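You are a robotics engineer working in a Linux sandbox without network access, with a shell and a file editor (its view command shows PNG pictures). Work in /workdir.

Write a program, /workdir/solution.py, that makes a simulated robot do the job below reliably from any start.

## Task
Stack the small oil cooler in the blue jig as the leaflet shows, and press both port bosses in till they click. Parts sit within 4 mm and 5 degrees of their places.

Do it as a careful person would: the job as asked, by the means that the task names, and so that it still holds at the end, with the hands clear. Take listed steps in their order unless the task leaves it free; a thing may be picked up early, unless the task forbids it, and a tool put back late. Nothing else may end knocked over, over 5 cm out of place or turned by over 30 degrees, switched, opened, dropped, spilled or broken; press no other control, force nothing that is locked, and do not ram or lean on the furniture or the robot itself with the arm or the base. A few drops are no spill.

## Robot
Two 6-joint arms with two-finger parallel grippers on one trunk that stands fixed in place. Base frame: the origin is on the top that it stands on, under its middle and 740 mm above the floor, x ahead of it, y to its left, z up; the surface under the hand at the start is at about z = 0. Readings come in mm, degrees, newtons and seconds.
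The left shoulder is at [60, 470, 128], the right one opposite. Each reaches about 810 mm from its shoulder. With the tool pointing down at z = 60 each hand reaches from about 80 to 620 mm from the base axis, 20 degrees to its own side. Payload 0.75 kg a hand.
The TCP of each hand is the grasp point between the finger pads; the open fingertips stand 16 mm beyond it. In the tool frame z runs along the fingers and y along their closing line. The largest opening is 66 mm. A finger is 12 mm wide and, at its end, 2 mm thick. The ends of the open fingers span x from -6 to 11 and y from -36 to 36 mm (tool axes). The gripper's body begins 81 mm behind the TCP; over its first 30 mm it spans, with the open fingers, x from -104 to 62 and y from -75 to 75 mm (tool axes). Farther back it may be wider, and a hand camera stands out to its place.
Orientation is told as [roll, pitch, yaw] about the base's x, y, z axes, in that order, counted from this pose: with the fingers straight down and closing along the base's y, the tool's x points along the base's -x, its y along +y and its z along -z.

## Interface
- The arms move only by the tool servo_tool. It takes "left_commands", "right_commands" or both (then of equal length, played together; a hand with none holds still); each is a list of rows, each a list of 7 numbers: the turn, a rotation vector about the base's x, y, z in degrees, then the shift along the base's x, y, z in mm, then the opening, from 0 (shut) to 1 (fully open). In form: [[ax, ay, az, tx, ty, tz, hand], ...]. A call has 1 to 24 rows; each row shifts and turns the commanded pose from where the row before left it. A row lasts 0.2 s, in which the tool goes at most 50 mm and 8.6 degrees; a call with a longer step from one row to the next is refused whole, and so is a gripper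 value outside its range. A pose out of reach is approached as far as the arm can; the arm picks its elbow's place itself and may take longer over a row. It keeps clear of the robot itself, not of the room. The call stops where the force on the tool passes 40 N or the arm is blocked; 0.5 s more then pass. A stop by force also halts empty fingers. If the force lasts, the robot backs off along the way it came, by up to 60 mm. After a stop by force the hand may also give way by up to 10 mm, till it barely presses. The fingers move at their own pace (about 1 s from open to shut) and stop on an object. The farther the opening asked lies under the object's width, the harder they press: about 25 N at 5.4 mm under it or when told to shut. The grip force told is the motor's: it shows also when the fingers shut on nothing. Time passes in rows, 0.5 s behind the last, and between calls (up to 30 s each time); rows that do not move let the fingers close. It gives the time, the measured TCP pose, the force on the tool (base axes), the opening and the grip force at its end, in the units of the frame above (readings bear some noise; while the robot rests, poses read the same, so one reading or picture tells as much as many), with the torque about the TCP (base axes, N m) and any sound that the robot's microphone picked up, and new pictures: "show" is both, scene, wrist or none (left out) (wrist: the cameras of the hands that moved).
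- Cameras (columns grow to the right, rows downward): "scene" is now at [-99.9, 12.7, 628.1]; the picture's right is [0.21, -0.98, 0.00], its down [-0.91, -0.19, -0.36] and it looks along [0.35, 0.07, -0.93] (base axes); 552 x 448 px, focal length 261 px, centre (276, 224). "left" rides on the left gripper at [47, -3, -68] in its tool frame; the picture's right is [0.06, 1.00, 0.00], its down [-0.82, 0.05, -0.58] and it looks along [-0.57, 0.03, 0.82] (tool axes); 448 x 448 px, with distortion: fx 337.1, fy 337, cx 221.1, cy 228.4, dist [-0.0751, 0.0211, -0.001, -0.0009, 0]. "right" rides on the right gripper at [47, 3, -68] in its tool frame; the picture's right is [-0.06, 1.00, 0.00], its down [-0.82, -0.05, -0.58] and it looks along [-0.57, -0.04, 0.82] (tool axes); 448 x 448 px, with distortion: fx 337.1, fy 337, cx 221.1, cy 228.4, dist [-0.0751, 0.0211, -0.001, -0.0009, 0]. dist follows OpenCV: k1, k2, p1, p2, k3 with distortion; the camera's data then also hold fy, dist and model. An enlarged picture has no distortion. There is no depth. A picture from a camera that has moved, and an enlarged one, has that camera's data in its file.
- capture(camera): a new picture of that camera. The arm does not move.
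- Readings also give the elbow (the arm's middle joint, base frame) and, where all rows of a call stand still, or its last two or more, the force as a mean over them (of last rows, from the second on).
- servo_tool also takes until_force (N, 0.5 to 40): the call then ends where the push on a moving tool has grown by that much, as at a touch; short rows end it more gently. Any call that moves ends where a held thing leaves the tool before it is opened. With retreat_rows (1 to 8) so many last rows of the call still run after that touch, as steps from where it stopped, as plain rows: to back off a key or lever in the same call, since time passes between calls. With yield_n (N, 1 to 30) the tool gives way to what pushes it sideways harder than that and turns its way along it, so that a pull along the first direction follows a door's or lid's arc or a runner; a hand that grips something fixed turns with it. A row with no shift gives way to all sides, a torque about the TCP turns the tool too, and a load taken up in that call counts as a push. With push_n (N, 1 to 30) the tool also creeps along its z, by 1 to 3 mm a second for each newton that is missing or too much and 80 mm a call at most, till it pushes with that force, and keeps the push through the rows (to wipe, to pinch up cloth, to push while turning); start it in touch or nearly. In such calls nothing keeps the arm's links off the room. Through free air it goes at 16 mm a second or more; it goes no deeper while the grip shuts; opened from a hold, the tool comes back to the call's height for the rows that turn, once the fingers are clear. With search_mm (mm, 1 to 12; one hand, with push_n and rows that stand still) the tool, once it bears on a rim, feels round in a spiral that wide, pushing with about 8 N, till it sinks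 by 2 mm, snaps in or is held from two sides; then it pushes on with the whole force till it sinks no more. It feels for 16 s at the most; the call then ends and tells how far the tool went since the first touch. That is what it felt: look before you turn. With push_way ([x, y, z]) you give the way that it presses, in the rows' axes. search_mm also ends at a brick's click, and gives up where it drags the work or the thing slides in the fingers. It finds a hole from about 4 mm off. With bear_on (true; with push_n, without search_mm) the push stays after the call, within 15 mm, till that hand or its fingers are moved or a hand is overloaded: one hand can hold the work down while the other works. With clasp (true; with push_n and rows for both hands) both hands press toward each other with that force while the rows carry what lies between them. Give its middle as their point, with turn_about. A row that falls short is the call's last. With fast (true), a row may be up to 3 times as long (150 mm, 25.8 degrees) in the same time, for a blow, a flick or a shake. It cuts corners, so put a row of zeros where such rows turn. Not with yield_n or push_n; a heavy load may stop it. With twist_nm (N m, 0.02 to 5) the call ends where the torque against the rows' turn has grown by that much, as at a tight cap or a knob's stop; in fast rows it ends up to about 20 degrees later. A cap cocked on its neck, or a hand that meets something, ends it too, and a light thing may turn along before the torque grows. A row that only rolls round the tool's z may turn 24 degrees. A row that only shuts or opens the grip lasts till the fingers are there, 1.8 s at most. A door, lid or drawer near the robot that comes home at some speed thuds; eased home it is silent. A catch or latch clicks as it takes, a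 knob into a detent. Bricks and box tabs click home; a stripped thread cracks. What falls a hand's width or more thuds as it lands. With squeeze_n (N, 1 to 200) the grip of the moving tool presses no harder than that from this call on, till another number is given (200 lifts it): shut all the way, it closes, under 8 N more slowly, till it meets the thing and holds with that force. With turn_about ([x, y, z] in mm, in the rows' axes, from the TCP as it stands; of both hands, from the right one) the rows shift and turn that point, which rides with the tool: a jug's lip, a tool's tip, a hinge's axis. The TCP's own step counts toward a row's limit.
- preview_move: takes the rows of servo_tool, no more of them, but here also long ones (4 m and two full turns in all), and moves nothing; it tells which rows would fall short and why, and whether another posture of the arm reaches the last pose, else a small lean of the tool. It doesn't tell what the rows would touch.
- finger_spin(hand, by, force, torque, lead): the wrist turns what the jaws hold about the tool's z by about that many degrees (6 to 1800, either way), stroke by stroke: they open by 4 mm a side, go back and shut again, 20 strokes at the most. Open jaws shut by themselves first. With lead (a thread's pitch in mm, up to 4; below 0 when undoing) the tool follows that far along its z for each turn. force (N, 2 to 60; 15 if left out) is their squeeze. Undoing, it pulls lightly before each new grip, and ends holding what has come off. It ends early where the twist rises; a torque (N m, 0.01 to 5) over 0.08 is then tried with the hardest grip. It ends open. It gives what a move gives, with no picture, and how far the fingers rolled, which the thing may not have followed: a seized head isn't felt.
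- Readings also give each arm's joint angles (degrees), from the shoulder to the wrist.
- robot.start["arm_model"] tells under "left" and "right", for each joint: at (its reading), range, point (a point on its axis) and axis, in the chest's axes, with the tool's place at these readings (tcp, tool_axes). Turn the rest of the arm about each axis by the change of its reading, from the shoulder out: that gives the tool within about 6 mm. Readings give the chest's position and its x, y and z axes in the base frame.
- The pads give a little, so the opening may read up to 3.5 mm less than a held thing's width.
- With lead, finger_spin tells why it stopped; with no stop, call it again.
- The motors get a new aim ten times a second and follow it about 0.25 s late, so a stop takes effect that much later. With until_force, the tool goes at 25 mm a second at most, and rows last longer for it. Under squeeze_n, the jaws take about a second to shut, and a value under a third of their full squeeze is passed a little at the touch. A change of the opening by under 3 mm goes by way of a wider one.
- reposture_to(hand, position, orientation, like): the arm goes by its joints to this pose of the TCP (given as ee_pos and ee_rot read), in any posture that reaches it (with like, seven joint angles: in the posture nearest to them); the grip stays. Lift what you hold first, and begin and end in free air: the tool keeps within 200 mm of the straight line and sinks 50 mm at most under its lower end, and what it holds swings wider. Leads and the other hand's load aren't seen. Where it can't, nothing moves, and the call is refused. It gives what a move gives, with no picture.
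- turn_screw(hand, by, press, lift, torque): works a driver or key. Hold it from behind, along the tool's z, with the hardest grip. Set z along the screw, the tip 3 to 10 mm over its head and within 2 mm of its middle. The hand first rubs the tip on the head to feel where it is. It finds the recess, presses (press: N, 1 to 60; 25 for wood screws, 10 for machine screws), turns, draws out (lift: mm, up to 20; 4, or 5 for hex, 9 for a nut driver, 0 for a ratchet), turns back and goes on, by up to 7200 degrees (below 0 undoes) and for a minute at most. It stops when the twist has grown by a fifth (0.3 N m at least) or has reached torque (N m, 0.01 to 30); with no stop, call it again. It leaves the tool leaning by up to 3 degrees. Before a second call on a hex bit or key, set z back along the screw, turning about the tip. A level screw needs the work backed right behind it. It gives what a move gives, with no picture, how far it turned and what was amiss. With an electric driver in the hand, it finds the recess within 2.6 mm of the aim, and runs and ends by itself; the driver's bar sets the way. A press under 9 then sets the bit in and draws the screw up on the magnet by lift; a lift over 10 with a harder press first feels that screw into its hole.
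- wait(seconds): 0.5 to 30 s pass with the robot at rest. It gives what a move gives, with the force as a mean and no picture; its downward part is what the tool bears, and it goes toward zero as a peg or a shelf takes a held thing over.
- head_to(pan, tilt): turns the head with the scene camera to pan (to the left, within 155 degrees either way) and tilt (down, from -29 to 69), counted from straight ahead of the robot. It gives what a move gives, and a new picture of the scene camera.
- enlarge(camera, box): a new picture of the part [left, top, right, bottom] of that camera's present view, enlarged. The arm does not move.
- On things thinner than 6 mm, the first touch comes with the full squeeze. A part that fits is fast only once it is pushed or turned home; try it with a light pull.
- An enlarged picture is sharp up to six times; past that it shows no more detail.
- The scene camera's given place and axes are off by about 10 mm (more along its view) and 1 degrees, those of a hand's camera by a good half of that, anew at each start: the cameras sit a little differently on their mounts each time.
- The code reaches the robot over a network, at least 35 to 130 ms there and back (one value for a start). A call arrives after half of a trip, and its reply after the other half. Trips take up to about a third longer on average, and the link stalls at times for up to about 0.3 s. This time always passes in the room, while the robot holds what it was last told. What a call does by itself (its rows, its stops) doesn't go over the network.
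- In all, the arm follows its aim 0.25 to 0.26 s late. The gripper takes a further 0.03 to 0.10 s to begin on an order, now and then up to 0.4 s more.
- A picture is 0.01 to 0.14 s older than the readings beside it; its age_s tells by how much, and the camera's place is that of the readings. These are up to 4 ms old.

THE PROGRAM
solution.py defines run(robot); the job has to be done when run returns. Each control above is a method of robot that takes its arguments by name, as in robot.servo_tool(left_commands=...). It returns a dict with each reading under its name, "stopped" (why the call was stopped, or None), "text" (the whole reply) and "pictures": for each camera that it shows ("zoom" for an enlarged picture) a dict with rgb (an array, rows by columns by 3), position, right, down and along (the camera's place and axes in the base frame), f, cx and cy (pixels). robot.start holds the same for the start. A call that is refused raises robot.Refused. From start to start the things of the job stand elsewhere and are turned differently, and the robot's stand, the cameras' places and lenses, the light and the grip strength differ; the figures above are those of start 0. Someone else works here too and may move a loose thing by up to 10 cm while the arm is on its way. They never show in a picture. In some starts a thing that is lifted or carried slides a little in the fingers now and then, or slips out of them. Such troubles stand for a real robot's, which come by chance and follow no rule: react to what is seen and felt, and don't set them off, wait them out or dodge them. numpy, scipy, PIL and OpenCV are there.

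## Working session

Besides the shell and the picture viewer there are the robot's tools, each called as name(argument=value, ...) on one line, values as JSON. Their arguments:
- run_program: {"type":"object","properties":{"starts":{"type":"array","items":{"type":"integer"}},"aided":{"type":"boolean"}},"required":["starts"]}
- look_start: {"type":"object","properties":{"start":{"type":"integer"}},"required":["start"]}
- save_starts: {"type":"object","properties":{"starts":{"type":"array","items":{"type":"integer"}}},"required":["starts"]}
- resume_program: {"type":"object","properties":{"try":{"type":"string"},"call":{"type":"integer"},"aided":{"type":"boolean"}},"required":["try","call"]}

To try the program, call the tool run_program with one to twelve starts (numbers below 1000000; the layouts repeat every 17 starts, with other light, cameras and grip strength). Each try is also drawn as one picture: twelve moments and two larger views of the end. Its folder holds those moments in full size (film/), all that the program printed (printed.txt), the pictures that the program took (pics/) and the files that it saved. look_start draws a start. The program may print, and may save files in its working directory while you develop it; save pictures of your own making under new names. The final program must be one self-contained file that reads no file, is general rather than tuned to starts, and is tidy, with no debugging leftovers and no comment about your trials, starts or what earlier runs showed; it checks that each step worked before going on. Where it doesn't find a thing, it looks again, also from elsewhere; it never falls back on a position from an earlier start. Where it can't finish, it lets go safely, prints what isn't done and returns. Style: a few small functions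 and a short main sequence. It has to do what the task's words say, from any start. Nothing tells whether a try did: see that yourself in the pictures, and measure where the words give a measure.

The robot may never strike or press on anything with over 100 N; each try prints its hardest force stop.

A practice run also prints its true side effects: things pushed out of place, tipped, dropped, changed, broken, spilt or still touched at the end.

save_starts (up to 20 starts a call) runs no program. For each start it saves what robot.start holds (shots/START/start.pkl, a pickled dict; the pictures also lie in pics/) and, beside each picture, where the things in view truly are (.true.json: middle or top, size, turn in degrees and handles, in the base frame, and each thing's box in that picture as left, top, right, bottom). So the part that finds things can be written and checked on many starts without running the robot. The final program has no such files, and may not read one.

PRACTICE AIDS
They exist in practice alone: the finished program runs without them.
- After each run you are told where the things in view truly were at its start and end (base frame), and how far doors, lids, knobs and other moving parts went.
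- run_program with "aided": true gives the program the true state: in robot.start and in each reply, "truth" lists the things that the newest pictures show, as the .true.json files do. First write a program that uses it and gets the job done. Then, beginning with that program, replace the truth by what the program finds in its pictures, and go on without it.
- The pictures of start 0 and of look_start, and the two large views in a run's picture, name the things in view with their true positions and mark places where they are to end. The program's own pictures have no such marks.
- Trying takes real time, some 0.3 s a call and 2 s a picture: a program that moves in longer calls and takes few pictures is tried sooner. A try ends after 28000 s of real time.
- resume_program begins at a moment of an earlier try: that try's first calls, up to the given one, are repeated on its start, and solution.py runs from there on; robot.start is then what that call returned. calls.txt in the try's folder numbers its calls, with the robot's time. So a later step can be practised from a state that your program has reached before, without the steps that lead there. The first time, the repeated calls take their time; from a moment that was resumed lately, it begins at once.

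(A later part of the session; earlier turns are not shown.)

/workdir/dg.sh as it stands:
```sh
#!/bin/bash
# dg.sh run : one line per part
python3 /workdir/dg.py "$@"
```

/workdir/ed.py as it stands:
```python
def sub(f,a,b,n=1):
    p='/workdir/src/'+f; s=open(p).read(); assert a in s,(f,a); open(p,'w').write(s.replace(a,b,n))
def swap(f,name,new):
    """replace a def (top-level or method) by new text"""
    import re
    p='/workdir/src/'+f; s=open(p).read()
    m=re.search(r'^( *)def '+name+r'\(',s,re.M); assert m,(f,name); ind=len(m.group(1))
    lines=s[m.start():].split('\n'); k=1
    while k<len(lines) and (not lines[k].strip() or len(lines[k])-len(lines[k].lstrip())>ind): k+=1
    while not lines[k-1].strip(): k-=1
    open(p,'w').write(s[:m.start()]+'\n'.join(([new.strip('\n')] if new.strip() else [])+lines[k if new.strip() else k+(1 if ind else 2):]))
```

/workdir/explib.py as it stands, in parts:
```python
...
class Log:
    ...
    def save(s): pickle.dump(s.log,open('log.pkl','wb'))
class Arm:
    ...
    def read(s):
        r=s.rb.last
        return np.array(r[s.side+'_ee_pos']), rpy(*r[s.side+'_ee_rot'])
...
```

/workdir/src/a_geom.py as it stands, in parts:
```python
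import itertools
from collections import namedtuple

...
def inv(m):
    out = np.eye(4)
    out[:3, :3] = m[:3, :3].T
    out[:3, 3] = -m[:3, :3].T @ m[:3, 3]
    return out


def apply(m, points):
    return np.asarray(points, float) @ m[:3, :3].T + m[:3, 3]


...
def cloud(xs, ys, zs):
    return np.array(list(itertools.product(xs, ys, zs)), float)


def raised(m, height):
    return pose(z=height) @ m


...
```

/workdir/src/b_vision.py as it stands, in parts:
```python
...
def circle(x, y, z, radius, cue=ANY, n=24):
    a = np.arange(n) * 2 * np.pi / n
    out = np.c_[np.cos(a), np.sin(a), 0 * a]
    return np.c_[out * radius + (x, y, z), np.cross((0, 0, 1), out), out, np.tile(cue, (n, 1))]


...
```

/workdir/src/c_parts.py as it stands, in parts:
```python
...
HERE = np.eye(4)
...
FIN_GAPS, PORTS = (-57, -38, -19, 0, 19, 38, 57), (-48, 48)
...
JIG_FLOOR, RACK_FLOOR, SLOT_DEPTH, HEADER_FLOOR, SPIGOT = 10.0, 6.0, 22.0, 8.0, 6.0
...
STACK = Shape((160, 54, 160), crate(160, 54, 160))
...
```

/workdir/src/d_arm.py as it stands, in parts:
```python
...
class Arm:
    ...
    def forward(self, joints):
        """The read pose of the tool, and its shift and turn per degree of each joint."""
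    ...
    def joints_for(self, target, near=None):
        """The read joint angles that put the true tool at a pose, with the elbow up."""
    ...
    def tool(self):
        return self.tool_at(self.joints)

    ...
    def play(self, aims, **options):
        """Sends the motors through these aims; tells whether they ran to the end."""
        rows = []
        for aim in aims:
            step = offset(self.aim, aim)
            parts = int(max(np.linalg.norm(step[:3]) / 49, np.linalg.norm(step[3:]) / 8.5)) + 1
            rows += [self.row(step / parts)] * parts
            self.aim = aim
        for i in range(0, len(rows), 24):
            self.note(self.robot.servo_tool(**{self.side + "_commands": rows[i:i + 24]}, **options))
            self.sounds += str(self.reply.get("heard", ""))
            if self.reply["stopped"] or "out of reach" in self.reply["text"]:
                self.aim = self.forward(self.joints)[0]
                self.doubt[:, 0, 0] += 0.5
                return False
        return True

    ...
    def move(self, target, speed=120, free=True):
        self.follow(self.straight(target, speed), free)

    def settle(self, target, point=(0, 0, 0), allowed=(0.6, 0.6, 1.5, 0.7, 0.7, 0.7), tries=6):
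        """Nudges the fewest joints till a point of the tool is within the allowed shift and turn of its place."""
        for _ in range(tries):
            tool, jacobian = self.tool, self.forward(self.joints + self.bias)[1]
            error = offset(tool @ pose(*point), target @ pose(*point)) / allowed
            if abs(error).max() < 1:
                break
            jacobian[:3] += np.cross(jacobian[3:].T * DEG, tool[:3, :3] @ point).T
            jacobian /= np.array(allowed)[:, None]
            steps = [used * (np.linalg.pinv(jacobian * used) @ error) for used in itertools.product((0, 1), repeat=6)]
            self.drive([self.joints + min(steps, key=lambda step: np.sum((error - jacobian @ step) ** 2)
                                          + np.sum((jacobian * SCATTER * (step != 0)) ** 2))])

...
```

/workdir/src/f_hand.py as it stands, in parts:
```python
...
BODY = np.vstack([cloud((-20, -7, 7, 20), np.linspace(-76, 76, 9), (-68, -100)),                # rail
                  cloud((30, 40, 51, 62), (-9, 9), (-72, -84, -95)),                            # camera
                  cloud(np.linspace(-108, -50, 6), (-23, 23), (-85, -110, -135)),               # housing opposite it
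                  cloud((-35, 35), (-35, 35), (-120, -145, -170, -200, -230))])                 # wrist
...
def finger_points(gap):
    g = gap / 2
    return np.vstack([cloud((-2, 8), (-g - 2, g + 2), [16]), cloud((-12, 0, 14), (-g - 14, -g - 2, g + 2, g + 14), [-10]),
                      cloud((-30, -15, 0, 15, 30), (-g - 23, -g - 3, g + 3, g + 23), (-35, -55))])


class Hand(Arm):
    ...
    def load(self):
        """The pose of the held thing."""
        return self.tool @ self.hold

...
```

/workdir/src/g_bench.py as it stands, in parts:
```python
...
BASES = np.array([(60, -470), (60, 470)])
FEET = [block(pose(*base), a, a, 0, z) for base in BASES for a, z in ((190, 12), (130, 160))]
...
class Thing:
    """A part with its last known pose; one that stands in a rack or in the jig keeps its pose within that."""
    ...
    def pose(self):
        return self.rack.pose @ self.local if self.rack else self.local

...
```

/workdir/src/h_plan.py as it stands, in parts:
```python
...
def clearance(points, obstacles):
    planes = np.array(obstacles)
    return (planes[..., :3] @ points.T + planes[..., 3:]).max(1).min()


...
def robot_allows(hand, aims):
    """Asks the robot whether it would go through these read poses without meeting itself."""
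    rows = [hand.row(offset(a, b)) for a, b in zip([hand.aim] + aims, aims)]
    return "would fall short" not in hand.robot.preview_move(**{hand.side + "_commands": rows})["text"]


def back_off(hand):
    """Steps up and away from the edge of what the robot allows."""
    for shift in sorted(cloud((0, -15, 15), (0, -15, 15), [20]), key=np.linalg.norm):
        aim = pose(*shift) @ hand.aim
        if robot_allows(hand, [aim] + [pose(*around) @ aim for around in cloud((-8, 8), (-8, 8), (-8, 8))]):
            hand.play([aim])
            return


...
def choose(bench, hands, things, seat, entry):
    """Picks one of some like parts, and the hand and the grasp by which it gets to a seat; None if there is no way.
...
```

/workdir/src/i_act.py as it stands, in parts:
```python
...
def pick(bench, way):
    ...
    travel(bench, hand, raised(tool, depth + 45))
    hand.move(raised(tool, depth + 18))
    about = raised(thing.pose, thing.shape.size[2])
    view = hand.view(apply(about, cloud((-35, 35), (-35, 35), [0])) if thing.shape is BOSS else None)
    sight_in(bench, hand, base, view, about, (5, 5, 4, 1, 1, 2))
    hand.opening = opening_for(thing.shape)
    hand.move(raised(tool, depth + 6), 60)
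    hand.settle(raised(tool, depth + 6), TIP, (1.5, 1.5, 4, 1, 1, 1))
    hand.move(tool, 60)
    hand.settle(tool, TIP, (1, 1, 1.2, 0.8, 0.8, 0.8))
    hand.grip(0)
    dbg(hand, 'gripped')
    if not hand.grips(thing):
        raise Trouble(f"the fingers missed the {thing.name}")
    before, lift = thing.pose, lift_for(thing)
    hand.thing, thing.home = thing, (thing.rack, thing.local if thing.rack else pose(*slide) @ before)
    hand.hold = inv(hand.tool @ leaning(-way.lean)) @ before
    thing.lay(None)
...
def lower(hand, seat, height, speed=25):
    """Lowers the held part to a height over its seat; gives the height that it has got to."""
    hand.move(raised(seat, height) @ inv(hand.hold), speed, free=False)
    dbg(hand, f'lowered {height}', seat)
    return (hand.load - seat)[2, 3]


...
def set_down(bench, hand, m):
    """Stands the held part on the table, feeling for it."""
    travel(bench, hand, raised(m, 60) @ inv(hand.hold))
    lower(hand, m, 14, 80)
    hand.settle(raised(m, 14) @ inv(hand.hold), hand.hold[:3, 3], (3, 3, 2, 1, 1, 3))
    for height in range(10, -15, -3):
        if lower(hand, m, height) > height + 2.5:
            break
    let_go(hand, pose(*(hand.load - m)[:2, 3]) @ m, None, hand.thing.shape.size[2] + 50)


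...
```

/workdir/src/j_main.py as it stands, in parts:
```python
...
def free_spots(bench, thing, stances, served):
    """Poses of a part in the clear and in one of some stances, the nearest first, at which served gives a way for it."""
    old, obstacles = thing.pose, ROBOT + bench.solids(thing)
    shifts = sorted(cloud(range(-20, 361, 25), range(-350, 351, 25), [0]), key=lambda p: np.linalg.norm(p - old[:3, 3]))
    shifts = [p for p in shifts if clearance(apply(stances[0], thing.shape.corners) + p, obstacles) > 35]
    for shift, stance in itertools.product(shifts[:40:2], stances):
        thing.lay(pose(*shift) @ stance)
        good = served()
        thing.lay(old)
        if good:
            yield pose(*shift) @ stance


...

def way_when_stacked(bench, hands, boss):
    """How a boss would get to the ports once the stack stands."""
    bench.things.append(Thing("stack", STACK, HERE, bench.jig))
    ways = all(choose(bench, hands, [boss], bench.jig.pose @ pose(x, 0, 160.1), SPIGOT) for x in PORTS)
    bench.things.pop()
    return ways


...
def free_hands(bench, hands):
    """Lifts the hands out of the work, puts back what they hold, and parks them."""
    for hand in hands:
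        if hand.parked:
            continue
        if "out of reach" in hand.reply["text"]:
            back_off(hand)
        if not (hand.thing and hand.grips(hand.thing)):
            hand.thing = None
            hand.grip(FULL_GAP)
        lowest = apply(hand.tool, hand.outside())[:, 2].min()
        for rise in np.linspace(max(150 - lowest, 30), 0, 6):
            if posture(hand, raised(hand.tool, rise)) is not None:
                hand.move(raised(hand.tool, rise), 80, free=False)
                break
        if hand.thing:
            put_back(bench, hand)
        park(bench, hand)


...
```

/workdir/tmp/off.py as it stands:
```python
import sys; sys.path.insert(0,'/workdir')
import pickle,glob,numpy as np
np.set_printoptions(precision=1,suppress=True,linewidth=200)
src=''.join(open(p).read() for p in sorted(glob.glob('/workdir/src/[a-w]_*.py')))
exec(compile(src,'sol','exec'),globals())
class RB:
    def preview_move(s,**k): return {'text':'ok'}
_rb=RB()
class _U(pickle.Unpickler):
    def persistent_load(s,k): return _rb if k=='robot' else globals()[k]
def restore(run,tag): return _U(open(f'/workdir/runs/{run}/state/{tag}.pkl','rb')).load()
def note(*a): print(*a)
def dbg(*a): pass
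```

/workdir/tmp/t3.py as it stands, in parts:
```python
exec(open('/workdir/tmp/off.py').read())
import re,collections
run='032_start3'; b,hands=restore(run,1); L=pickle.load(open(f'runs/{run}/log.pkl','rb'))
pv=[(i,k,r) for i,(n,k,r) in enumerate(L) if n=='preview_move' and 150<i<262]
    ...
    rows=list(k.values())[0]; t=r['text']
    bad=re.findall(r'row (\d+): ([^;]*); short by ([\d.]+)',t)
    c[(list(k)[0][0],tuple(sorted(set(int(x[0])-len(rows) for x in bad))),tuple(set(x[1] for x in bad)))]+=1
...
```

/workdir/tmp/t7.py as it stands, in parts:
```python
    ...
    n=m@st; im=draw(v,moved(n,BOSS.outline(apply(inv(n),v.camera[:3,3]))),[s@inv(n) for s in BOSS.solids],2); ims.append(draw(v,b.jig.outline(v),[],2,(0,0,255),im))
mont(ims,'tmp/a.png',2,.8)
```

```bash
cd /workdir; cat > tmp/sc.py <<'E'
exec(open('/workdir/tmp/off.py').read())
import re,collections
import matplotlib; matplotlib.use('Agg'); import matplotlib.pyplot as plt
D=[]
for run in ['032_start3','032_start2','032_start13','032_start4','028_start12','028_start16','028_start5','031_start3']:
    b,hands=restore(run,0); L=pickle.load(open(f'runs/{run}/log.pkl','rb'))[:1700]
    # commanded pose: start + all played rows (until a stop)
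    H={h.side:h for h in hands}; aim={}
    for s,h in H.items(): h.note(L[0][2]); aim[s]=h.forward(h.joints)[0]
    def step(m,row):
        n=pose(0,0,0,*row[:3])@m; n[:3,3]=m[:3,3]+row[3:6]; return n
    for n,k,r in L[1:]:
        if n not in('servo_tool','preview_move'): continue
        s=list(k)[0].split('_')[0]; rows=k[s+'_commands']; h=H[s]; m=aim[s]; ms=[]
        for row in rows: m=step(m,np.array(row)); ms.append(m)
        if n=='servo_tool':
            aim[s]=m
            if r['stopped'] or 'out of reach' in r['text']: h.note(r); aim[s]=h.forward(h.joints)[0]
            continue
        bad={int(x[0])-1:(x[1],float(x[2])) for x in re.findall(r'row (\d+): ([^;]*); short by ([\d.]+)',r['text'])}
        h.shift=np.zeros(3); h.bias=np.zeros(6)
        for i in range(max(0,len(rows)-5),min(list(bad)+[len(rows)-1])+1):
            try: q=h.joints_for(ms[i])
            except Trouble: continue
            w=apply(ms[i],(0,0,-200))
            D.append((*q,i in bad,np.hypot(*(ms[i][:2,3]-h.points[0][:2])),ms[i][2,3],np.hypot(*(w[:2]-h.points[0][:2])),w[2],bad.get(i,(0,0))[1]))
D=np.array(D); np.save('tmp/sc.npy',D); print(len(D),D[:,6].sum()); print(hands[0].points,hands[0].home[:3,3],hands[0].limits)
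f,ax=plt.subplots(1,3,figsize=(15,5)); ok=D[:,6]==0; near=D[:,7]<260
for a,(i,j) in zip(ax,((1,2),(7,8),(9,10))):
    a.plot(D[ok&near,i],D[ok&near,j],'g.',ms=3); a.plot(D[~ok&near,i],D[~ok&near,j],'r.',ms=3); a.grid()
ax[0].set_title('j2 / elbow'); ax[1].set_title('tcp r / z'); ax[2].set_title('wrist r / z')
plt.tight_layout(); plt.savefig('tmp/a.png',dpi=80)
E
python3 tmp/sc.py
```

```text
Traceback (most recent call last):
  File "/workdir/tmp/sc.py", line 3, in <module>
    import matplotlib; matplotlib.use('Agg'); import matplotlib.pyplot as plt
    ^^^^^^^^^^^^^^^^^
ModuleNotFoundError: No module named 'matplotlib'
```

View /workdir/tmp/a.png

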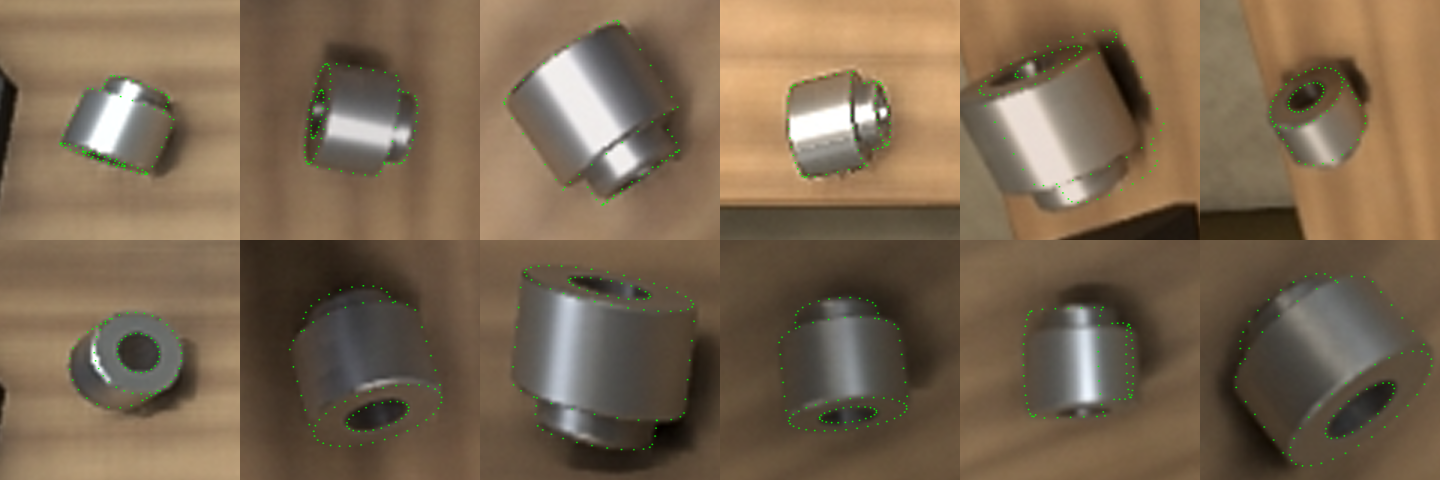

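```bash
cd /workdir; python3 - <<'E'
s=open('tmp/sc.py').read().replace("import matplotlib; matplotlib.use('Agg'); import matplotlib.pyplot as plt\n","")
s=s[:s.index('f,ax=')]+'''
def scat(x,y,ok,title):
    im=np.full((380,420,3),255,np.uint8); lo=np.array([x.min(),y.min()]); hi=np.array([x.max(),y.max()])
    P=lambda a,b:(int(35+375*(a-lo[0])/(hi[0]-lo[0])),int(355-335*(b-lo[1])/(hi[1]-lo[1])))
    for a,b,o in zip(x,y,ok): cv2.circle(im,P(a,b),1,(0,160,0) if o else (0,0,255),-1)
    for t in np.linspace(0,1,6):
        v=lo+t*(hi-lo); cv2.putText(im,str(int(v[0])),(P(*v)[0]-14,374),0,.4,(0,0,0)); cv2.putText(im,str(int(v[1])),(2,P(*v)[1]),0,.4,(0,0,0))
    cv2.putText(im,title,(60,14),0,.5,(0,0,0)); return im
E=D[(D[:,7]<230)&(D[:,8]<130)]; ok=E[:,6]==0
cv2.imwrite('tmp/a.png',np.hstack([scat(E[:,i],E[:,j],ok,t) for i,j,t in ((1,2,'j2/elbow'),(7,8,'tcp r/z'),(9,10,'wrist r/z'))]))
'''
open('tmp/sc.py','w').write(s)
E
python3 tmp/sc.py
```

```text
8587 1003.0
[[ 59.9 470.2  79.9]
 [ 59.9 470.2 127.9]
 [134.2 378.6 410.1]
 [260.3 223.3 414.9]
 [323.2 145.6 417.3]
 [322.4 146.7 312.6]] [321.8 147.7 217.6] [[-175. -104.    2. -175. -105. -175.]
 [ 175.   70.  178.  175.  126.  175.]]
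```

View /workdir/tmp/a.png

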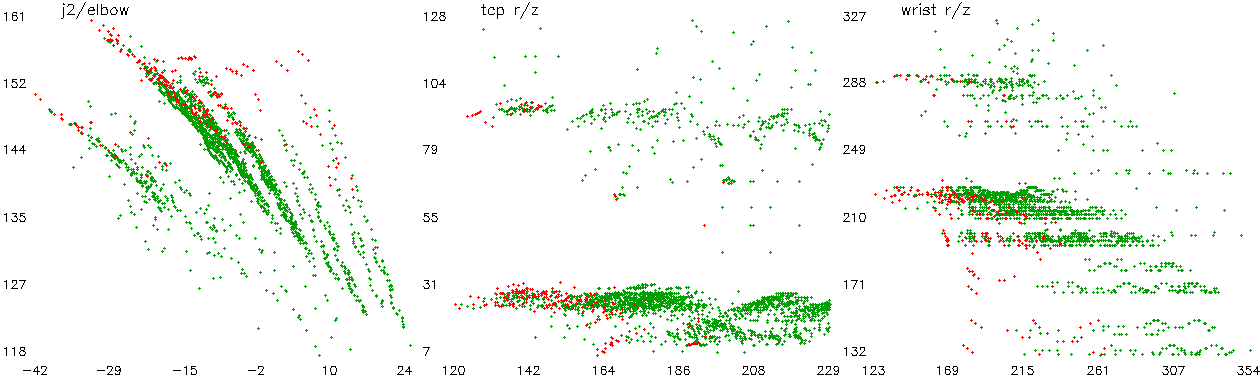

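```bash
cd /workdir; cat > tmp/sc2.py <<'E'
exec(open('/workdir/tmp/off.py').read())
D=np.load('tmp/sc.npy'); b,hands=restore('032_start3',1); h=hands[0]; sh,bi=h.fixes[b.jig]
D=D[(D[:,7]<260)&(D[:,8]<150)]; bad=D[:,6]>0; print(len(D),bad.sum())
T=[h.forward(q)[0] for q in D[:,:6]]
def best(f):
    ts=np.percentile(f,np.linspace(1,60,120)); e=[((f<t)!=bad).sum() for t in ts]; return min(e),round(ts[int(np.argmin(e))],1)
box=cloud(np.linspace(-104,62,8),np.linspace(-75,75,7),(-81,-111))
for name,P in (('body',BODY),('body+f',np.vstack([BODY,finger_points(66)])),('box',box)):
    W=np.array([apply(t,P) for t in T]); r=np.linalg.norm(W[...,:2]-h.points[0][:2],axis=2)
    print(name,[(Z,best(np.hypot(r,(W[...,2]-Z).clip(0)).min(1))) for Z in (60,100,130,160,200)])
    print(' blocks',best(np.array([clearance(w,FEET) for w in W])))
print('elbow',best(-D[:,2]))
for lo in range(125,162,5):
    m=(D[:,2]>=lo)&(D[:,2]<lo+5); print(lo,m.sum(),bad[m].sum(),end=' | ')
print()
for lo in range(-180,180,30):
    m=(D[:,5]>=lo)&(D[:,5]<lo+30); 
    if m.sum(): print('roll',lo,m.sum(),bad[m].sum(),'ok min r',D[m&~bad,7].min().round() if (m&~bad).any() else None,'bad max r',D[m&bad,7].max().round() if (m&bad).any() else None)
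E
python3 tmp/sc2.py
```

```text
4289 997
body [(60, (np.int64(838), np.float64(111.6))), (100, (np.int64(648), np.float64(103.6))), (130, (np.int64(587), np.float64(98.5))), (160, (np.int64(677), np.float64(97.9))), (200, (np.int64(720), np.float64(92.7)))]
 blocks (np.int64(754), np.float64(14.4))
body+f [(60, (np.int64(487), np.float64(108.9))), (100, (np.int64(492), np.float64(103.4))), (130, (np.int64(584), np.float64(96.8))), (160, (np.int64(650), np.float64(97.0))), (200, (np.int64(683), np.float64(96.5)))]
 blocks (np.int64(573), np.float64(11.3))
box [(60, (np.int64(800), np.float64(103.7))), (100, (np.int64(730), np.float64(87.4))), (130, (np.int64(638), np.float64(75.4))), (160, (np.int64(672), np.float64(59.6))), (200, (np.int64(712), np.float64(54.0)))]
 blocks (np.int64(829), np.float64(-6.4))
elbow (np.int64(906), np.float64(-153.4))
125 188 0 | 130 316 0 | 135 581 3 | 140 1141 108 | 145 1326 537 | 150 567 285 | 155 83 60 | 160 4 4 | 
roll -180 149 71 ok min r 136.0 bad max r 176.0
roll -150 498 217 ok min r 132.0 bad max r 175.0
roll -120 149 5 ok min r 154.0 bad max r 176.0
roll -90 276 15 ok min r 161.0 bad max r 173.0
roll -60 599 123 ok min r 134.0 bad max r 199.0
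roll -30 656 16 ok min r 123.0 bad max r 138.0
roll 0 609 179 ok min r 125.0 bad max r 161.0
roll 30 342 240 ok min r 137.0 bad max r 169.0
roll 60 33 0 ok min r 170.0 bad max r None
roll 90 157 13 ok min r 157.0 bad max r 200.0
roll 120 495 83 ok min r 138.0 bad max r 192.0
roll 150 326 35 ok min r 149.0 bad max r 207.0
```

```bash
cd /workdir; awk '/== aside/{f=1} f' runs/032_start2/log.txt | grep -v locate_boss | sed -n '1,52p' | grep -v "lowered\|scan" | cut -c1-200 | sed 's/fix \[.*//'; python3 - <<'E'
import pickle
L=pickle.load(open('/workdir/runs/032_start2/log.pkl','rb'))
for i in range(270,283):
    n,k,r=L[i]; print(i,n,len(list(k.values())[0]) if 'servo' in n else '',r.get('left_ee_pos'),r.get('left_ee_rot'),r.get('left_joint angles'),r['text'][:60] if 'prev' in n else '')
E
```

```text
215 == aside left boss 1 -90.0 [ 0.  0. 17.] 0 [-29.8 330.8  13.2 -92.2 -36.8 -74. ] [  -9.4  314.4   13.2 -100.8   41.8  100.8]
225   fit182 fit_group 0.6 [ 3.7 -1.6 -2.2 -0.   0.1  0. ] [1.8 0.9 0.9 0.9 0.9 2. ]
230 gripped t 363.9 gap 26.0 F [0.5, -1.9, 0.4] 
231 lifted t 366.4 gap 26.0 F [0.7, -0.2, -1.1] 
232   fit183 see_held 0.76 [-0.4 -0.   0.6 -0.1  0.2  0. ] [1.1 0.3 0.6 0.9 1.4 1. ]
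259 == aside left boss 1 55.0 [ 0.  0. 17.] 12 [  -9.4  314.6   13.2 -100.8   41.8  100.8] [ -20.  300.    0.   -0.   -0. -135.]
269   fit188 fit_group 0.6 [ 4.1 -1.1 -1.6  0.3  0.3 -0.1] [2.1 1.1 0.4 0.9 0.9 2. ]
273 !! left hand out of reach, approached as far as the arm can: row 2 (row 2: the arm would meet the robot's body; short by 9.0 mm and 0.0 degrees)
273 !! trouble the left arm did not get there: out of reach
278 !! left hand out of reach, approached as far as the arm can: row 1 (row 1: the arm would meet the robot's body; short by 4.0 mm and 1.0 degrees)
278 !! trouble the left arm did not get there: out of reach
290 stances [39. 56. 82.]
290 recovered [array([ 11.8, 168. , 176. ]), array([ -8. , 313.6, 102.1])]
324 == aside left boss 1 55.0 [ 0.  0. 17.] 12 [  -8.   313.6   13.2 -102.1   40.3  102.1] [-20. 300.   0.   0.   0. 137.]
334   fit301 fit_group 0.68 [ 3.3 -0.6  0.2  0.7 -0.1 -0.1] [2.  1.1 0.4 0.9 0.9 2. ]
337 gripped t 483.8 gap 25.8 F [-3.3, -1.6, 3.3] 
338 lifted t 486.2 gap 25.8 F [-0.5, 0.3, -1.0] 
339   fit302 see_held 0.76 [-0.4  0.2 -0.5  0.1  0.3 -0. ] [1.  0.4 0.2 0.8 1.2 1. ]
352 == boss 1 left -0.0 [ 0.  0. 17.] 0 220 86.00192071768643
357   fit303 visit 0.92 [-4.8 -2.1 11.7  0.1  0.   0. ] 
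361   fit304 fit_group 0.89 [ 1.7 -0.6 -6.5 -0.   0.  -0.2] [0.6 0.2 1.5 0.9 0.9 1.9]
366 gripped t 534.2 gap 26.0 F [-1.0, -2.0, -0.4] 
367 lifted t 536.8 gap 26.0 F [-1.9, -2.3, -2.3] 
368   fit305 see_held 0.79 [ 0.4  0.  -1.8 -0.   0.2 -0. ] [0.6 0.2 1.  0.9 1.6 1. ]
372   fit306 see_held 0.77 [ 0.2  0.  -0.2 -0.   0.  -0. ] [0.4 0.2 0.7 0.5 0.9 0.5]
377   fit307 see_held 0.76 [ 0.1  0.  -0.2 -0.   0.  -0. ] [0.4 0.2 0.7 0.5 0.9 0.5]
377   fit308 fit_group 0.88 [-1.8 -0.7  0.1  0.1 -0.  -0.7] [0.5 0.6 1.4 1.2 1.2 0.6]
377 first t 548.9 gap 26.0 F [-0.1, 3.7, -1.3] err [24.1 -0.3  5.1 -0.5 -0.6  0.6] 
383   fit309 see_held 0.78 [ 0.   0.  -0.1 -0.  -0.  -0. ] [0.4 0.2 0.7 0.5 0.9 0.5]
383   fit310 fit_group 0.62 [ 0.4  0.4  0.   0.  -0.   0. ] [0.9 0.8 0.8 0.4 0.4 0.4]
383 hover t 555.9 gap 26.0 F [-2.1, 4.6, -2.4] err [-0.1 -0.4  0.5  0.1 -0.1  0. ] 
387 !! heard: snap
392   fit311 shows 0.93 [ 0.3 -0.   0.  -0.   0.   0. ] [0.5 0.4 0.5 0.5 0.9 1. ]
270 servo_tool 7 [-46.4, 305.9, 34.5] [-9.2, 34.5, 133.6] [153.0, -3.0, 0.0, 144.2, -33.1, 64.1, -49.1] 
271 servo_tool 4 [-45.4, 305.4, 33.7] [-9.5, 35.0, 133.4] [153.1, -2.5, 0.0, 144.2, -33.4, 64.2, -48.7] 
272 servo_tool 4 [-46.7, 304.4, 32.9] [-9.4, 35.4, 132.9] [153.4, -2.1, 0.0, 144.2, -34.0, 64.0, -48.4] 
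273 servo_tool 7 [-46.5, 304.5, 32.8] [-9.3, 35.4, 133.1] [153.5, -2.1, 0.0, 144.2, -34.0, 63.9, -48.1] 
274 preview_move  None None None left hand would fall short: row 1, 8 (row 1: the arm would m
275 preview_move  None None None every row is in reach
276 servo_tool 1 [-39.4, 296.8, 45.5] [-12.9, 35.7, 129.6] [151.1, -3.7, 0.0, 143.0, -34.2, 67.2, -54.1] 
277 servo_tool 1 [-40.0, 295.7, 46.9] [-13.1, 35.7, 129.3] [150.9, -3.7, 0.0, 142.7, -34.2, 67.5, -54.6] 
278 servo_tool 13 [-42.8, 293.3, 42.3] [-12.1, 36.3, 128.4] [151.7, -2.9, 0.0, 143.3, -35.9, 65.8, -53.3] 
279 preview_move  None None None left hand would fall short: row 8 (row 8: the arm would meet
280 preview_move  None None None every row is in reach
281 servo_tool 1 [-36.9, 284.0, 53.9] [-15.1, 36.3, 125.6] [149.1, -4.0, 0.0, 141.8, -36.3, 68.3, -58.7] 
282 servo_tool 1 [-36.8, 282.9, 54.8] [-15.1, 36.4, 125.6] [148.8, -4.1, 0.0, 141.6, -36.3, 68.4, -58.9] 
```

```bash
cd /workdir; cat > tmp/e.py <<'E'
from ed import *
sub('d_arm.py','''    def settle(self,''','''    def approach(self, target, speed, free=True):
        """Moves toward a possible touch; close to its base, where the arm is stiff, it goes slower."""
        reach = np.linalg.norm((self.tool[:3, 3] - self.points[0])[:2])
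        self.move(target, min(speed, reach ** 2 / 1300), free)

    def settle(self,''')
sub('i_act.py','''    hand.move(tool, 60)
    hand.settle(tool,''','''    hand.approach(tool, 60)
    hand.settle(tool,''')
sub('i_act.py','''    hand.move(raised(seat, height) @ inv(hand.hold), speed, free=False)''','''    hand.approach(raised(seat, height) @ inv(hand.hold), speed, free=False)''')
sub('i_act.py','''    for height in range(10, -15, -3):
        if lower(hand, m, height) > height + 2.5:
''','''    for height in range(10, -15, -2):
        if lower(hand, m, height) > height + 2.5 or hand.reply[hand.side + "_wrist_force"][2] > 9:
''')
sub('h_plan.py','''sorted(cloud((0, -15, 15), (0, -15, 15), [20]), key=np.linalg.norm)''','''sorted(cloud(range(-30, 31, 15), range(-30, 31, 15), [25]), key=np.linalg.norm)''')
sub('h_plan.py','''cloud((-8, 8), (-8, 8), (-8, 8))''','''cloud(*[(-11, 11)] * 3)''')
sub('j_main.py','''    shifts = sorted(cloud(range(-20, 361, 25), range(-350, 351, 25), [0]), key=lambda p: np.linalg.norm(p - old[:3, 3]))
''','''    shifts = sorted(cloud(range(-20, 361, 25), range(-350, 351, 25), [0]),
                    key=lambda p: np.linalg.norm(p - old[:3, 3]) + 3 * max(0, 240 - np.linalg.norm(p[:2] - BASES, axis=1).min()))
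''')
swap('j_main.py','way_when_stacked','''
def way_when_stacked(bench, hands, boss):
    """Whether a boss would get to the ports once the stack stands."""
    later = copy.copy(bench)
    later.things = [bench.jig, bench.wall, bench.leaflet, *bench.racks, *bench.bosses, Thing("stack", STACK, HERE, bench.jig)]
    return all(choose(later, hands, [boss], bench.jig.pose @ pose(x, 0, 160.1), SPIGOT) for x in PORTS)
''')
sub('a_geom.py','import itertools\n','import copy\nimport itertools\n')
E
PYTHONPATH=. python3 tmp/e.py; python3 build.py x_dbg
```

```text
(no output)
```

run_program(starts=[20,17,23,27,28,32], aided=false)

```text
start 20: the program ran to its end; ended at 1130 s after 1103 calls; force stops 0; side effects: none; picture: runs/033_start20/film.png
truly, at the start (base frame, mm): lower tank middle [56.0, 172.0, 15.0], turned -119.0 degrees; flat tube middle [260.0, 310.0, 64.0], turned -81.0 degrees; flat tube middle [265.0, 280.0, 64.0], turned -81.0 degrees; flat tube middle [270.0, 250.0, 64.0], turned -81.0 degrees; flat tube middle [275.0, 221.0, 64.0], turned -81.0 degrees; flat tube middle [279.0, 191.0, 64.0], turned -81.0 degrees; flat tube middle [284.0, 161.0, 64.0], turned -81.0 degrees; side plate middle [256.0, 337.0, 64.0], turned -81.0 degrees; side plate middle [289.0, 130.0, 64.0], turned -81.0 degrees; fin strip middle [248.0, -191.0, 46.0], turned -88.0 degrees; fin strip middle [249.0, -221.0, 46.0], turned -88.0 degrees; fin strip middle [250.0, -251.0, 46.0], turned -88.0 degrees; fin strip middle [251.0, -281.0, 46.0], turned -88.0 degrees; fin strip middle [253.0, -311.0, 46.0], turned -88.0 degrees; fin strip middle [254.0, -341.0, 46.0], turned -88.0 degrees; fin strip middle [255.0, -371.0, 46.0], turned -88.0 degrees
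truly, at the end (base frame, mm): lower tank middle [169.0, -1.0, 25.0], turned -90.0 degrees; flat tube middle [169.0, 47.0, 76.0], turned -90.0 degrees; flat tube middle [169.0, 28.0, 76.0], turned -90.0 degrees; flat tube middle [170.0, 9.0, 76.0], turned -90.0 degrees; flat tube middle [169.0, -10.0, 76.0], turned -90.0 degrees; flat tube middle [169.0, -29.0, 76.0], turned -90.0 degrees; flat tube middle [169.0, -48.0, 76.0], turned -90.0 degrees; side plate middle [169.0, -66.0, 76.0], turned -90.0 degrees; fin strip middle [168.0, 56.0, 80.0], turned 90.0 degrees; fin strip middle [169.0, 37.0, 80.0], turned -90.0 degrees; fin strip middle [169.0, -1.0, 80.0], turned -90.0 degrees; fin strip middle [169.0, -20.0, 80.0], turned -90.0 degrees; fin strip middle [168.0, -58.0, 80.0], turned -90.0 degrees; fin strip middle [167.0, -39.0, 80.0], turned -90.0 degrees; fin strip middle [167.0, 18.0, 80.0], turned -90.0 degrees; header plate middle [169.0, -1.0, 127.0], turned 90.0 degrees
Not finished: the left arm did not get there: out of reach. Not in place: boss 1.

start 17: the program ran to its end; ended at 2106 s after 1549 calls; force stops 0; side effects: none; picture: runs/033_start17/film.png
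truly, at the start (base frame, mm): lower tank middle [97.0, 307.0, 15.0], turned 78.0 degrees; flat tube middle [250.0, 270.0, 64.0], turned -75.0 degrees; flat tube middle [258.0, 241.0, 64.0], turned -75.0 degrees; flat tube middle [266.0, 212.0, 64.0], turned -75.0 degrees; flat tube middle [274.0, 183.0, 64.0], turned -75.0 degrees; flat tube middle [281.0, 154.0, 64.0], turned -75.0 degrees; flat tube middle [289.0, 125.0, 64.0], turned -75.0 degrees; side plate middle [243.0, 297.0, 64.0], turned -75.0 degrees; side plate middle [297.0, 94.0, 64.0], turned -75.0 degrees; fin strip middle [293.0, -88.0, 46.0], turned -90.0 degrees; fin strip middle [293.0, -118.0, 46.0], turned -90.0 degrees; fin strip middle [293.0, -148.0, 46.0], turned -90.0 degrees; fin strip middle [293.0, -178.0, 46.0], turned -90.0 degrees; fin strip middle [293.0, -208.0, 46.0], turned -90.0 degrees; fin strip middle [293.0, -238.0, 46.0], turned -90.0 degrees; fin strip middle [293.0, -268.0, 46.0], turned -90.0 degrees
truly, at the end (base frame, mm): lower tank middle [171.0, -1.0, 25.0], turned 90.0 degrees; flat tube middle [172.0, 45.0, 76.0], turned -90.0 degrees; flat tube middle [172.0, 26.0, 76.0], turned -90.0 degrees; flat tube middle [172.0, 7.0, 76.0], turned -90.0 degrees; flat tube middle [172.0, -12.0, 76.0], turned -90.0 degrees; flat tube middle [172.0, -31.0, 76.0], turned -90.0 degrees; flat tube middle [172.0, -50.0, 76.0], turned -90.0 degrees; side plate middle [172.0, -67.0, 76.0], turned -90.0 degrees; fin strip middle [172.0, 36.0, 80.0], turned -90.0 degrees; fin strip middle [172.0, 17.0, 80.0], turned -90.0 degrees; fin strip middle [171.0, -2.0, 80.0], turned -90.0 degrees; fin strip middle [172.0, -21.0, 80.0], turned -90.0 degrees; fin strip middle [171.0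, -40.0, 80.0], turned -90.0 degrees; fin strip middle [172.0, -59.0, 80.0], turned -90.0 degrees; fin strip middle [172.0, 55.0, 80.0], turned -90.0 degrees; header plate middle [173.0, -4.0, 127.0], turned 90.0 degrees
Not finished: the boss 1 does not go in. Not in place: boss 1.

start 23: the program ran to its end; ended at 448 s after 318 calls; force stops 0; side effects: none; picture: runs/033_start23/film.png
truly, at the start (base frame, mm): lower tank middle [85.0, 286.0, 15.0], turned -84.0 degrees; flat tube middle [249.0, 332.0, 64.0], turned -103.0 degrees; flat tube middle [243.0, 303.0, 64.0], turned -103.0 degrees; flat tube middle [236.0, 274.0, 64.0], turned -103.0 degrees; flat tube middle [229.0, 244.0, 64.0], turned -103.0 degrees; flat tube middle [223.0, 215.0, 64.0], turned -103.0 degrees; flat tube middle [216.0, 186.0, 64.0], turned -103.0 degrees; side plate middle [255.0, 359.0, 64.0], turned -103.0 degrees; side plate middle [209.0, 155.0, 64.0], turned -103.0 degrees; fin strip middle [227.0, -201.0, 46.0], turned -98.0 degrees; fin strip middle [223.0, -230.0, 46.0], turned -98.0 degrees; fin strip middle [219.0, -260.0, 46.0], turned -98.0 degrees; fin strip middle [215.0, -290.0, 46.0], turned -98.0 degrees; fin strip middle [211.0, -320.0, 46.0], turned -98.0 degrees; fin strip middle [207.0, -349.0, 46.0], turned -98.0 degrees; fin strip middle [203.0, -379.0, 46.0], turned -98.0 degrees
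truly, at the end (base frame, mm): lower tank middle [120.0, -50.0, 25.0], turned -90.0 degrees; flat tube middle [120.0, -78.0, 76.0], turned -90.0 degrees; flat tube middle [121.0, -3.0, 76.0], turned -90.0 degrees; flat tube middle [120.0, -21.0, 76.0], turned -90.0 degrees; flat tube middle [120.0, -40.0, 76.0], turned -90.0 degrees; flat tube middle [120.0, -59.0, 76.0], turned -90.0 degrees; flat tube middle [120.0, -97.0, 76.0], turned -90.0 degrees; side plate middle [255.0, 359.0, 64.0], turned -103.0 degrees; side plate middle [209.0, 155.0, 64.0], turned -103.0 degrees; fin strip middle [227.0, -201.0, 46.0], turned -98.0 degrees; fin strip middle [223.0, -230.0, 46.0], turned -98.0 degrees; fin strip middle [219.0, -260.0, 46.0], turned -98.0 degrees; fin strip middle [215.0, -290.0, 46.0], turned -98.0 degrees; fin strip middle [211.0, -320.0, 46.0], turned -98.0 degrees; fin strip middle [207.0, -349.0, 46.0], turned -98.0 degrees; fin strip middle [203.0, -379.0, 46.0], turned -98.0 degrees
Not finished: the right hand gets no view of the tube rack. Not in place: header plate, upper tank, boss 1, boss 2, side plate 1, side plate 2, fin strip 1, fin strip 2, fin strip 3, fin strip 4, fin strip 5, fin strip 6, fin strip 7.

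start 27: the program ran to its end; ended at 1092 s after 784 calls; force stops 0; side effects: none; picture: runs/033_start27/film.png
truly, at the start (base frame, mm): lower tank middle [21.0, 197.0, 15.0], turned -155.0 degrees; flat tube middle [216.0, 394.0, 64.0], turned -100.0 degrees; flat tube middle [211.0, 364.0, 64.0], turned -100.0 degrees; flat tube middle [206.0, 335.0, 64.0], turned -100.0 degrees; flat tube middle [200.0, 305.0, 64.0], turned -100.0 degrees; flat tube middle [195.0, 275.0, 64.0], turned -100.0 degrees; flat tube middle [190.0, 246.0, 64.0], turned -100.0 degrees; side plate middle [221.0, 421.0, 64.0], turned -100.0 degrees; side plate middle [184.0, 214.0, 64.0], turned -100.0 degrees; fin strip middle [192.0, -178.0, 46.0], turned -96.0 degrees; fin strip middle [189.0, -208.0, 46.0], turned -96.0 degrees; fin strip middle [186.0, -238.0, 46.0], turned -96.0 degrees; fin strip middle [182.0, -268.0, 46.0], turned -96.0 degrees; fin strip middle [179.0, -297.0, 46.0], turned -96.0 degrees; fin strip middle [176.0, -327.0, 46.0], turned -96.0 degrees; fin strip middle [172.0, -357.0, 46.0], turned -96.0 degrees
truly, at the end (base frame, mm): lower tank middle [120.0, -1.0, 25.0], turned -90.0 degrees; flat tube middle [120.0, 47.0, 76.0], turned -90.0 degrees; flat tube middle [120.0, 28.0, 76.0], turned -90.0 degrees; flat tube middle [120.0, 9.0, 76.0], turned -90.0 degrees; flat tube middle [120.0, -10.0, 76.0], turned -90.0 degrees; flat tube middle [120.0, -29.0, 76.0], turned -90.0 degrees; flat tube middle [120.0, -48.0, 76.0], turned -90.0 degrees; side plate middle [120.0, -65.0, 76.0], turned -90.0 degrees; fin strip middle [121.0, 57.0, 80.0], turned -90.0 degrees; fin strip middle [121.0, 37.0, 80.0], turned -90.0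 degrees; fin strip middle [121.0, 18.0, 80.0], turned -90.0 degrees; fin strip middle [121.0, -1.0, 80.0], turned -90.0 degrees; fin strip middle [120.0, -19.0, 80.0], turned -90.0 degrees; fin strip middle [120.0, -38.0, 80.0], turned -90.0 degrees; fin strip middle [120.0, -57.0, 80.0], turned -90.0 degrees; header plate middle [120.0, -1.0, 127.0], turned 90.0 degrees
The cooler is stacked, and both bosses have clicked in.

start 28: the program ran to its end; ended at 1056 s after 742 calls; force stops 0; side effects: none; picture: runs/033_start28/film.png
truly, at the start (base frame, mm): lower tank middle [58.0, 283.0, 15.0], turned -164.0 degrees; flat tube middle [209.0, 366.0, 64.0], turned -89.0 degrees; flat tube middle [209.0, 336.0, 64.0], turned -89.0 degrees; flat tube middle [209.0, 306.0, 64.0], turned -89.0 degrees; flat tube middle [210.0, 276.0, 64.0], turned -89.0 degrees; flat tube middle [210.0, 246.0, 64.0], turned -89.0 degrees; flat tube middle [210.0, 216.0, 64.0], turned -89.0 degrees; side plate middle [208.0, 394.0, 64.0], turned -89.0 degrees; side plate middle [211.0, 184.0, 64.0], turned -89.0 degrees; fin strip middle [232.0, -198.0, 46.0], turned -101.0 degrees; fin strip middle [226.0, -228.0, 46.0], turned -101.0 degrees; fin strip middle [220.0, -257.0, 46.0], turned -101.0 degrees; fin strip middle [214.0, -286.0, 46.0], turned -101.0 degrees; fin strip middle [208.0, -316.0, 46.0], turned -101.0 degrees; fin strip middle [202.0, -345.0, 46.0], turned -101.0 degrees; fin strip middle [197.0, -375.0, 46.0], turned -101.0 degrees
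truly, at the end (base frame, mm): lower tank middle [120.0, -1.0, 25.0], turned 90.0 degrees; flat tube middle [119.0, 47.0, 76.0], turned 90.0 degrees; flat tube middle [120.0, 28.0, 76.0], turned -90.0 degrees; flat tube middle [119.0, 9.0, 76.0], turned -90.0 degrees; flat tube middle [119.0, -10.0, 76.0], turned -90.0 degrees; flat tube middle [119.0, -29.0, 76.0], turned -90.0 degrees; flat tube middle [119.0, -48.0, 76.0], turned -90.0 degrees; side plate middle [120.0, -65.0, 76.0], turned -90.0 degrees; fin strip middle [118.0, 56.0, 80.0], turned -90.0 degrees; fin strip middle [119.0, 37.0, 80.0], turned -90.0 degrees; fin strip middle [118.0, 18.0, 80.0], turned -90.0 degrees; fin strip middle [119.0, -1.0, 80.0], turned -90.0 degrees; fin strip middle [119.0, -20.0, 80.0], turned -90.0 degrees; fin strip middle [118.0, -38.0, 80.0], turned 90.0 degrees; fin strip middle [120.0, -57.0, 80.0], turned 90.0 degrees; header plate middle [120.0, -1.0, 127.0], turned 90.0 degrees
The cooler is stacked, and both bosses have clicked in.

start 32: the program ran to its end; ended at 1136 s after 823 calls; force stops 0; side effects: none; picture: runs/033_start32/film.png
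truly, at the start (base frame, mm): lower tank middle [93.0, 170.0, 15.0], turned -146.0 degrees; flat tube middle [301.0, 382.0, 64.0], turned -86.0 degrees; flat tube middle [303.0, 352.0, 64.0], turned -86.0 degrees; flat tube middle [305.0, 322.0, 64.0], turned -86.0 degrees; flat tube middle [307.0, 292.0, 64.0], turned -86.0 degrees; flat tube middle [309.0, 262.0, 64.0], turned -86.0 degrees; flat tube middle [311.0, 232.0, 64.0], turned -86.0 degrees; side plate middle [299.0, 409.0, 64.0], turned -86.0 degrees; side plate middle [313.0, 200.0, 64.0], turned -86.0 degrees; fin strip middle [267.0, -176.0, 46.0], turned -77.0 degrees; fin strip middle [274.0, -206.0, 46.0], turned -77.0 degrees; fin strip middle [280.0, -235.0, 46.0], turned -77.0 degrees; fin strip middle [287.0, -264.0, 46.0], turned -77.0 degrees; fin strip middle [293.0, -293.0, 46.0], turned -77.0 degrees; fin strip middle [300.0, -323.0, 46.0], turned -77.0 degrees; fin strip middle [306.0, -352.0, 46.0], turned -77.0 degrees
truly, at the end (base frame, mm): lower tank middle [170.0, 0.0, 25.0], turned -90.0 degrees; flat tube middle [170.0, 47.0, 76.0], turned -90.0 degrees; flat tube middle [170.0, 28.0, 76.0], turned -90.0 degrees; flat tube middle [170.0, 9.0, 76.0], turned -90.0 degrees; flat tube middle [170.0, -10.0, 76.0], turned -90.0 degrees; flat tube middle [170.0, -29.0, 76.0], turned -90.0 degrees; flat tube middle [170.0, -48.0, 76.0], turned -90.0 degrees; side plate middle [170.0, -65.0, 76.0], turned -90.0 degrees; fin strip middle [167.0, 57.0, 80.0], turned 90.0 degrees; fin strip middle [168.0, 38.0, 80.0], turned -90.0 degrees; fin strip middle [169.0, 18.0, 80.0], turned -90.0 degrees; fin strip middle [170.0, -1.0, 80.0], turned -90.0 degrees; fin strip middle [169.0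, -20.0, 80.0], turned -90.0 degrees; fin strip middle [168.0, -39.0, 80.0], turned -90.0 degrees; fin strip middle [169.0, -58.0, 80.0], turned -90.0 degrees; header plate middle [170.0, -1.0, 127.0], turned 90.0 degrees
The cooler is stacked, and both bosses have clicked in.
```

```bash
cd /workdir; ./dg.sh 033 | cut -c1-420
```

```text
033_start17 lowerL0x2 tube1L10 tube2L10 tube3L10x2 tube4L0 tube5L0 tube6L0 side1L20 side2L0 fin1R20 fin7R10 fin6R10 fin5R10 fin4R0 fin3R0 fin2R0x2 headerR0 upperR0 boss2L10 snap boss1L-10 
   !!720 stopped in row 10 (left hand): the held thing left the tool; the commanded pose is now the measured one 
   !!720 trouble the left arm did not get there: stopped in row 10 (left hand): the held thing left the tool; the comma 
   728 recovered [array([233.2, 404.5,  -0.1])] boss1L0x12 
   !!917 trouble the boss 1 does not go in 
   940 recovered [array([232.2, 405.7,   0. ])] boss1L0x12 
   !!1119 trouble the boss 1 does not go in 
   1141 recovered [array([230.9, 405.8,  -0.1])] boss1L0x12 
   !!1309 trouble the boss 1 does not go in 
   1332 recovered [array([231.9, 404.4,  -0.2])] boss1L0x12 
   !!1530 trouble the boss 1 does not go in 1549 cpu 171
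033_start20 lowerL0 tube1L10 tube2L10 tube3L10 tube4L0 tube5L0 tube6L0 side1L20 side2L0 fin7R-10 fin6R10 fin1R10<1.00 -1.2 2.6> fin5R0 fin4R0 fin2R10 fin3R0 headerR0 upperR10 boss2L-10<1.00 -1.7 0.4> snap boss1L-20 
   !!845 left hand out of reach, approached as far as the arm can: row 13 (row 13: the arm would meet the robot's body; 
   !!845 trouble the left arm did not get there: out of reach 
   855 recovered [array([163.5, 402.7,  -0.4])] boss1L-20 
   !!914 left hand out of reach, approached as far as the arm can: row 2 (row 2: the arm would meet the robot's body; s 
   !!914 trouble the left arm did not get there: out of reach 
   924 recovered [array([163.5, 402.7,  -0.4])] boss1L-20 
   !!974 left hand out of reach, approached as far as the arm can: row 2 (row 2: the arm would meet the robot's body; s 
   !!974 trouble the left arm did not get there: out of reach 
   984 recovered [array([163.5, 402.7,  -0.4])] boss1L-20 
   !!1034 left hand out of reach, approached as far as the arm can: row 2 (row 2: the arm would meet the robot's body; s 
   !!1034 trouble the left arm did not get there: out of reach 
   1044 recovered [array([163.5, 402.7,  -0.4])] boss1L-20 
   !!1094 left hand out of reach, approached as far as the arm can: row 2 (row 2: the arm would meet the robot's body; s 
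   !!1094 trouble the left arm did not get there: out of reach 1103 cpu 111
033_start23 lowerL0 tube1L10 tube6L20 tube2L10 tube3L10 tube4L10 tube5L0 side1R40 
   !!287 trouble the right hand gets no view of the tube rack 
   292 recovered [array([  98.2, -257.5,   82.5]), array([ -16.6, -244.5,  117.5]), array([-30.7, 233.5,  -0.4]), array([218.2,  47.2,  -0.4])] side1R40 
   !!294 trouble the right hand gets no view of the tube rack 
   299 recovered [array([  98.2, -257.5,   82.5]), array([ -16.6, -244.5,  117.5]), array([-30.7, 233.5,  -0.3]), array([218.2,  47.2,   0.1])] side1R40 
   !!301 trouble the right hand gets no view of the tube rack 
   306 recovered [array([  98.2, -257.5,   82.5]), array([ -16.6, -244.5,  117.5]), array([-30.7, 233.5,  -0.3]), array([218.2,  47.3,   0.2])] side1R40 
   !!308 trouble the right hand gets no view of the tube rack 
   313 recovered [array([  98.2, -257.5,   82.5]), array([ -16.6, -244.5,  117.5]), array([-30.7, 233.5,  -0.3]), array([218.2,  47.3,   0.2])] side1R40 
   !!315 trouble the right hand gets no view of the tube rack 318 cpu 82
033_start27 lowerL0 tube1L0 tube2L10 tube3L10 tube4L0<1.00 -1.9 -0.1> tube5L0x2 tube6L0 side1L20 side2L0 fin7R10 fin6R10 fin5R10x2<1.00 -1.7 -0.1> fin4R0 fin3R0 fin2R0 fin1R0 headerR0 upperR0 boss1L10 snap boss2L-10 snap 777 ALL DONE 784 cpu 101
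033_start28 lowerL10 tube1L0 tube2L10 tube3L10<1.00 1.8 -0.3> tube4L0 tube5L0 tube6L10 side1L20 side2L10 fin7R10<1.00 -2.3 1.0> fin6R10<1.00 -2.0 0.8> fin5R10<1.00 -2.0 1.3> fin4R0x2<1.00 -1.9 0.4> fin3R0 fin2R20x2 fin1R10 headerR0 upperR0 boss1L10 snap boss2L0 snap 735 ALL DONE 742 cpu 106
033_start32 lowerL0 tube1L0 tube2L10 tube3L10 tube4L0 tube5L0 tube6L0 side1L20 side2L0 fin7R-10x10<1.00 0.4 -2.7> fin6R10 fin5R10x2 fin4R10 fin3R0 fin2R0x2 fin1R0x2 headerR0 upperR-10 boss2L10 snap boss1L0 snap 816 ALL DONE 823 cpu 116
```

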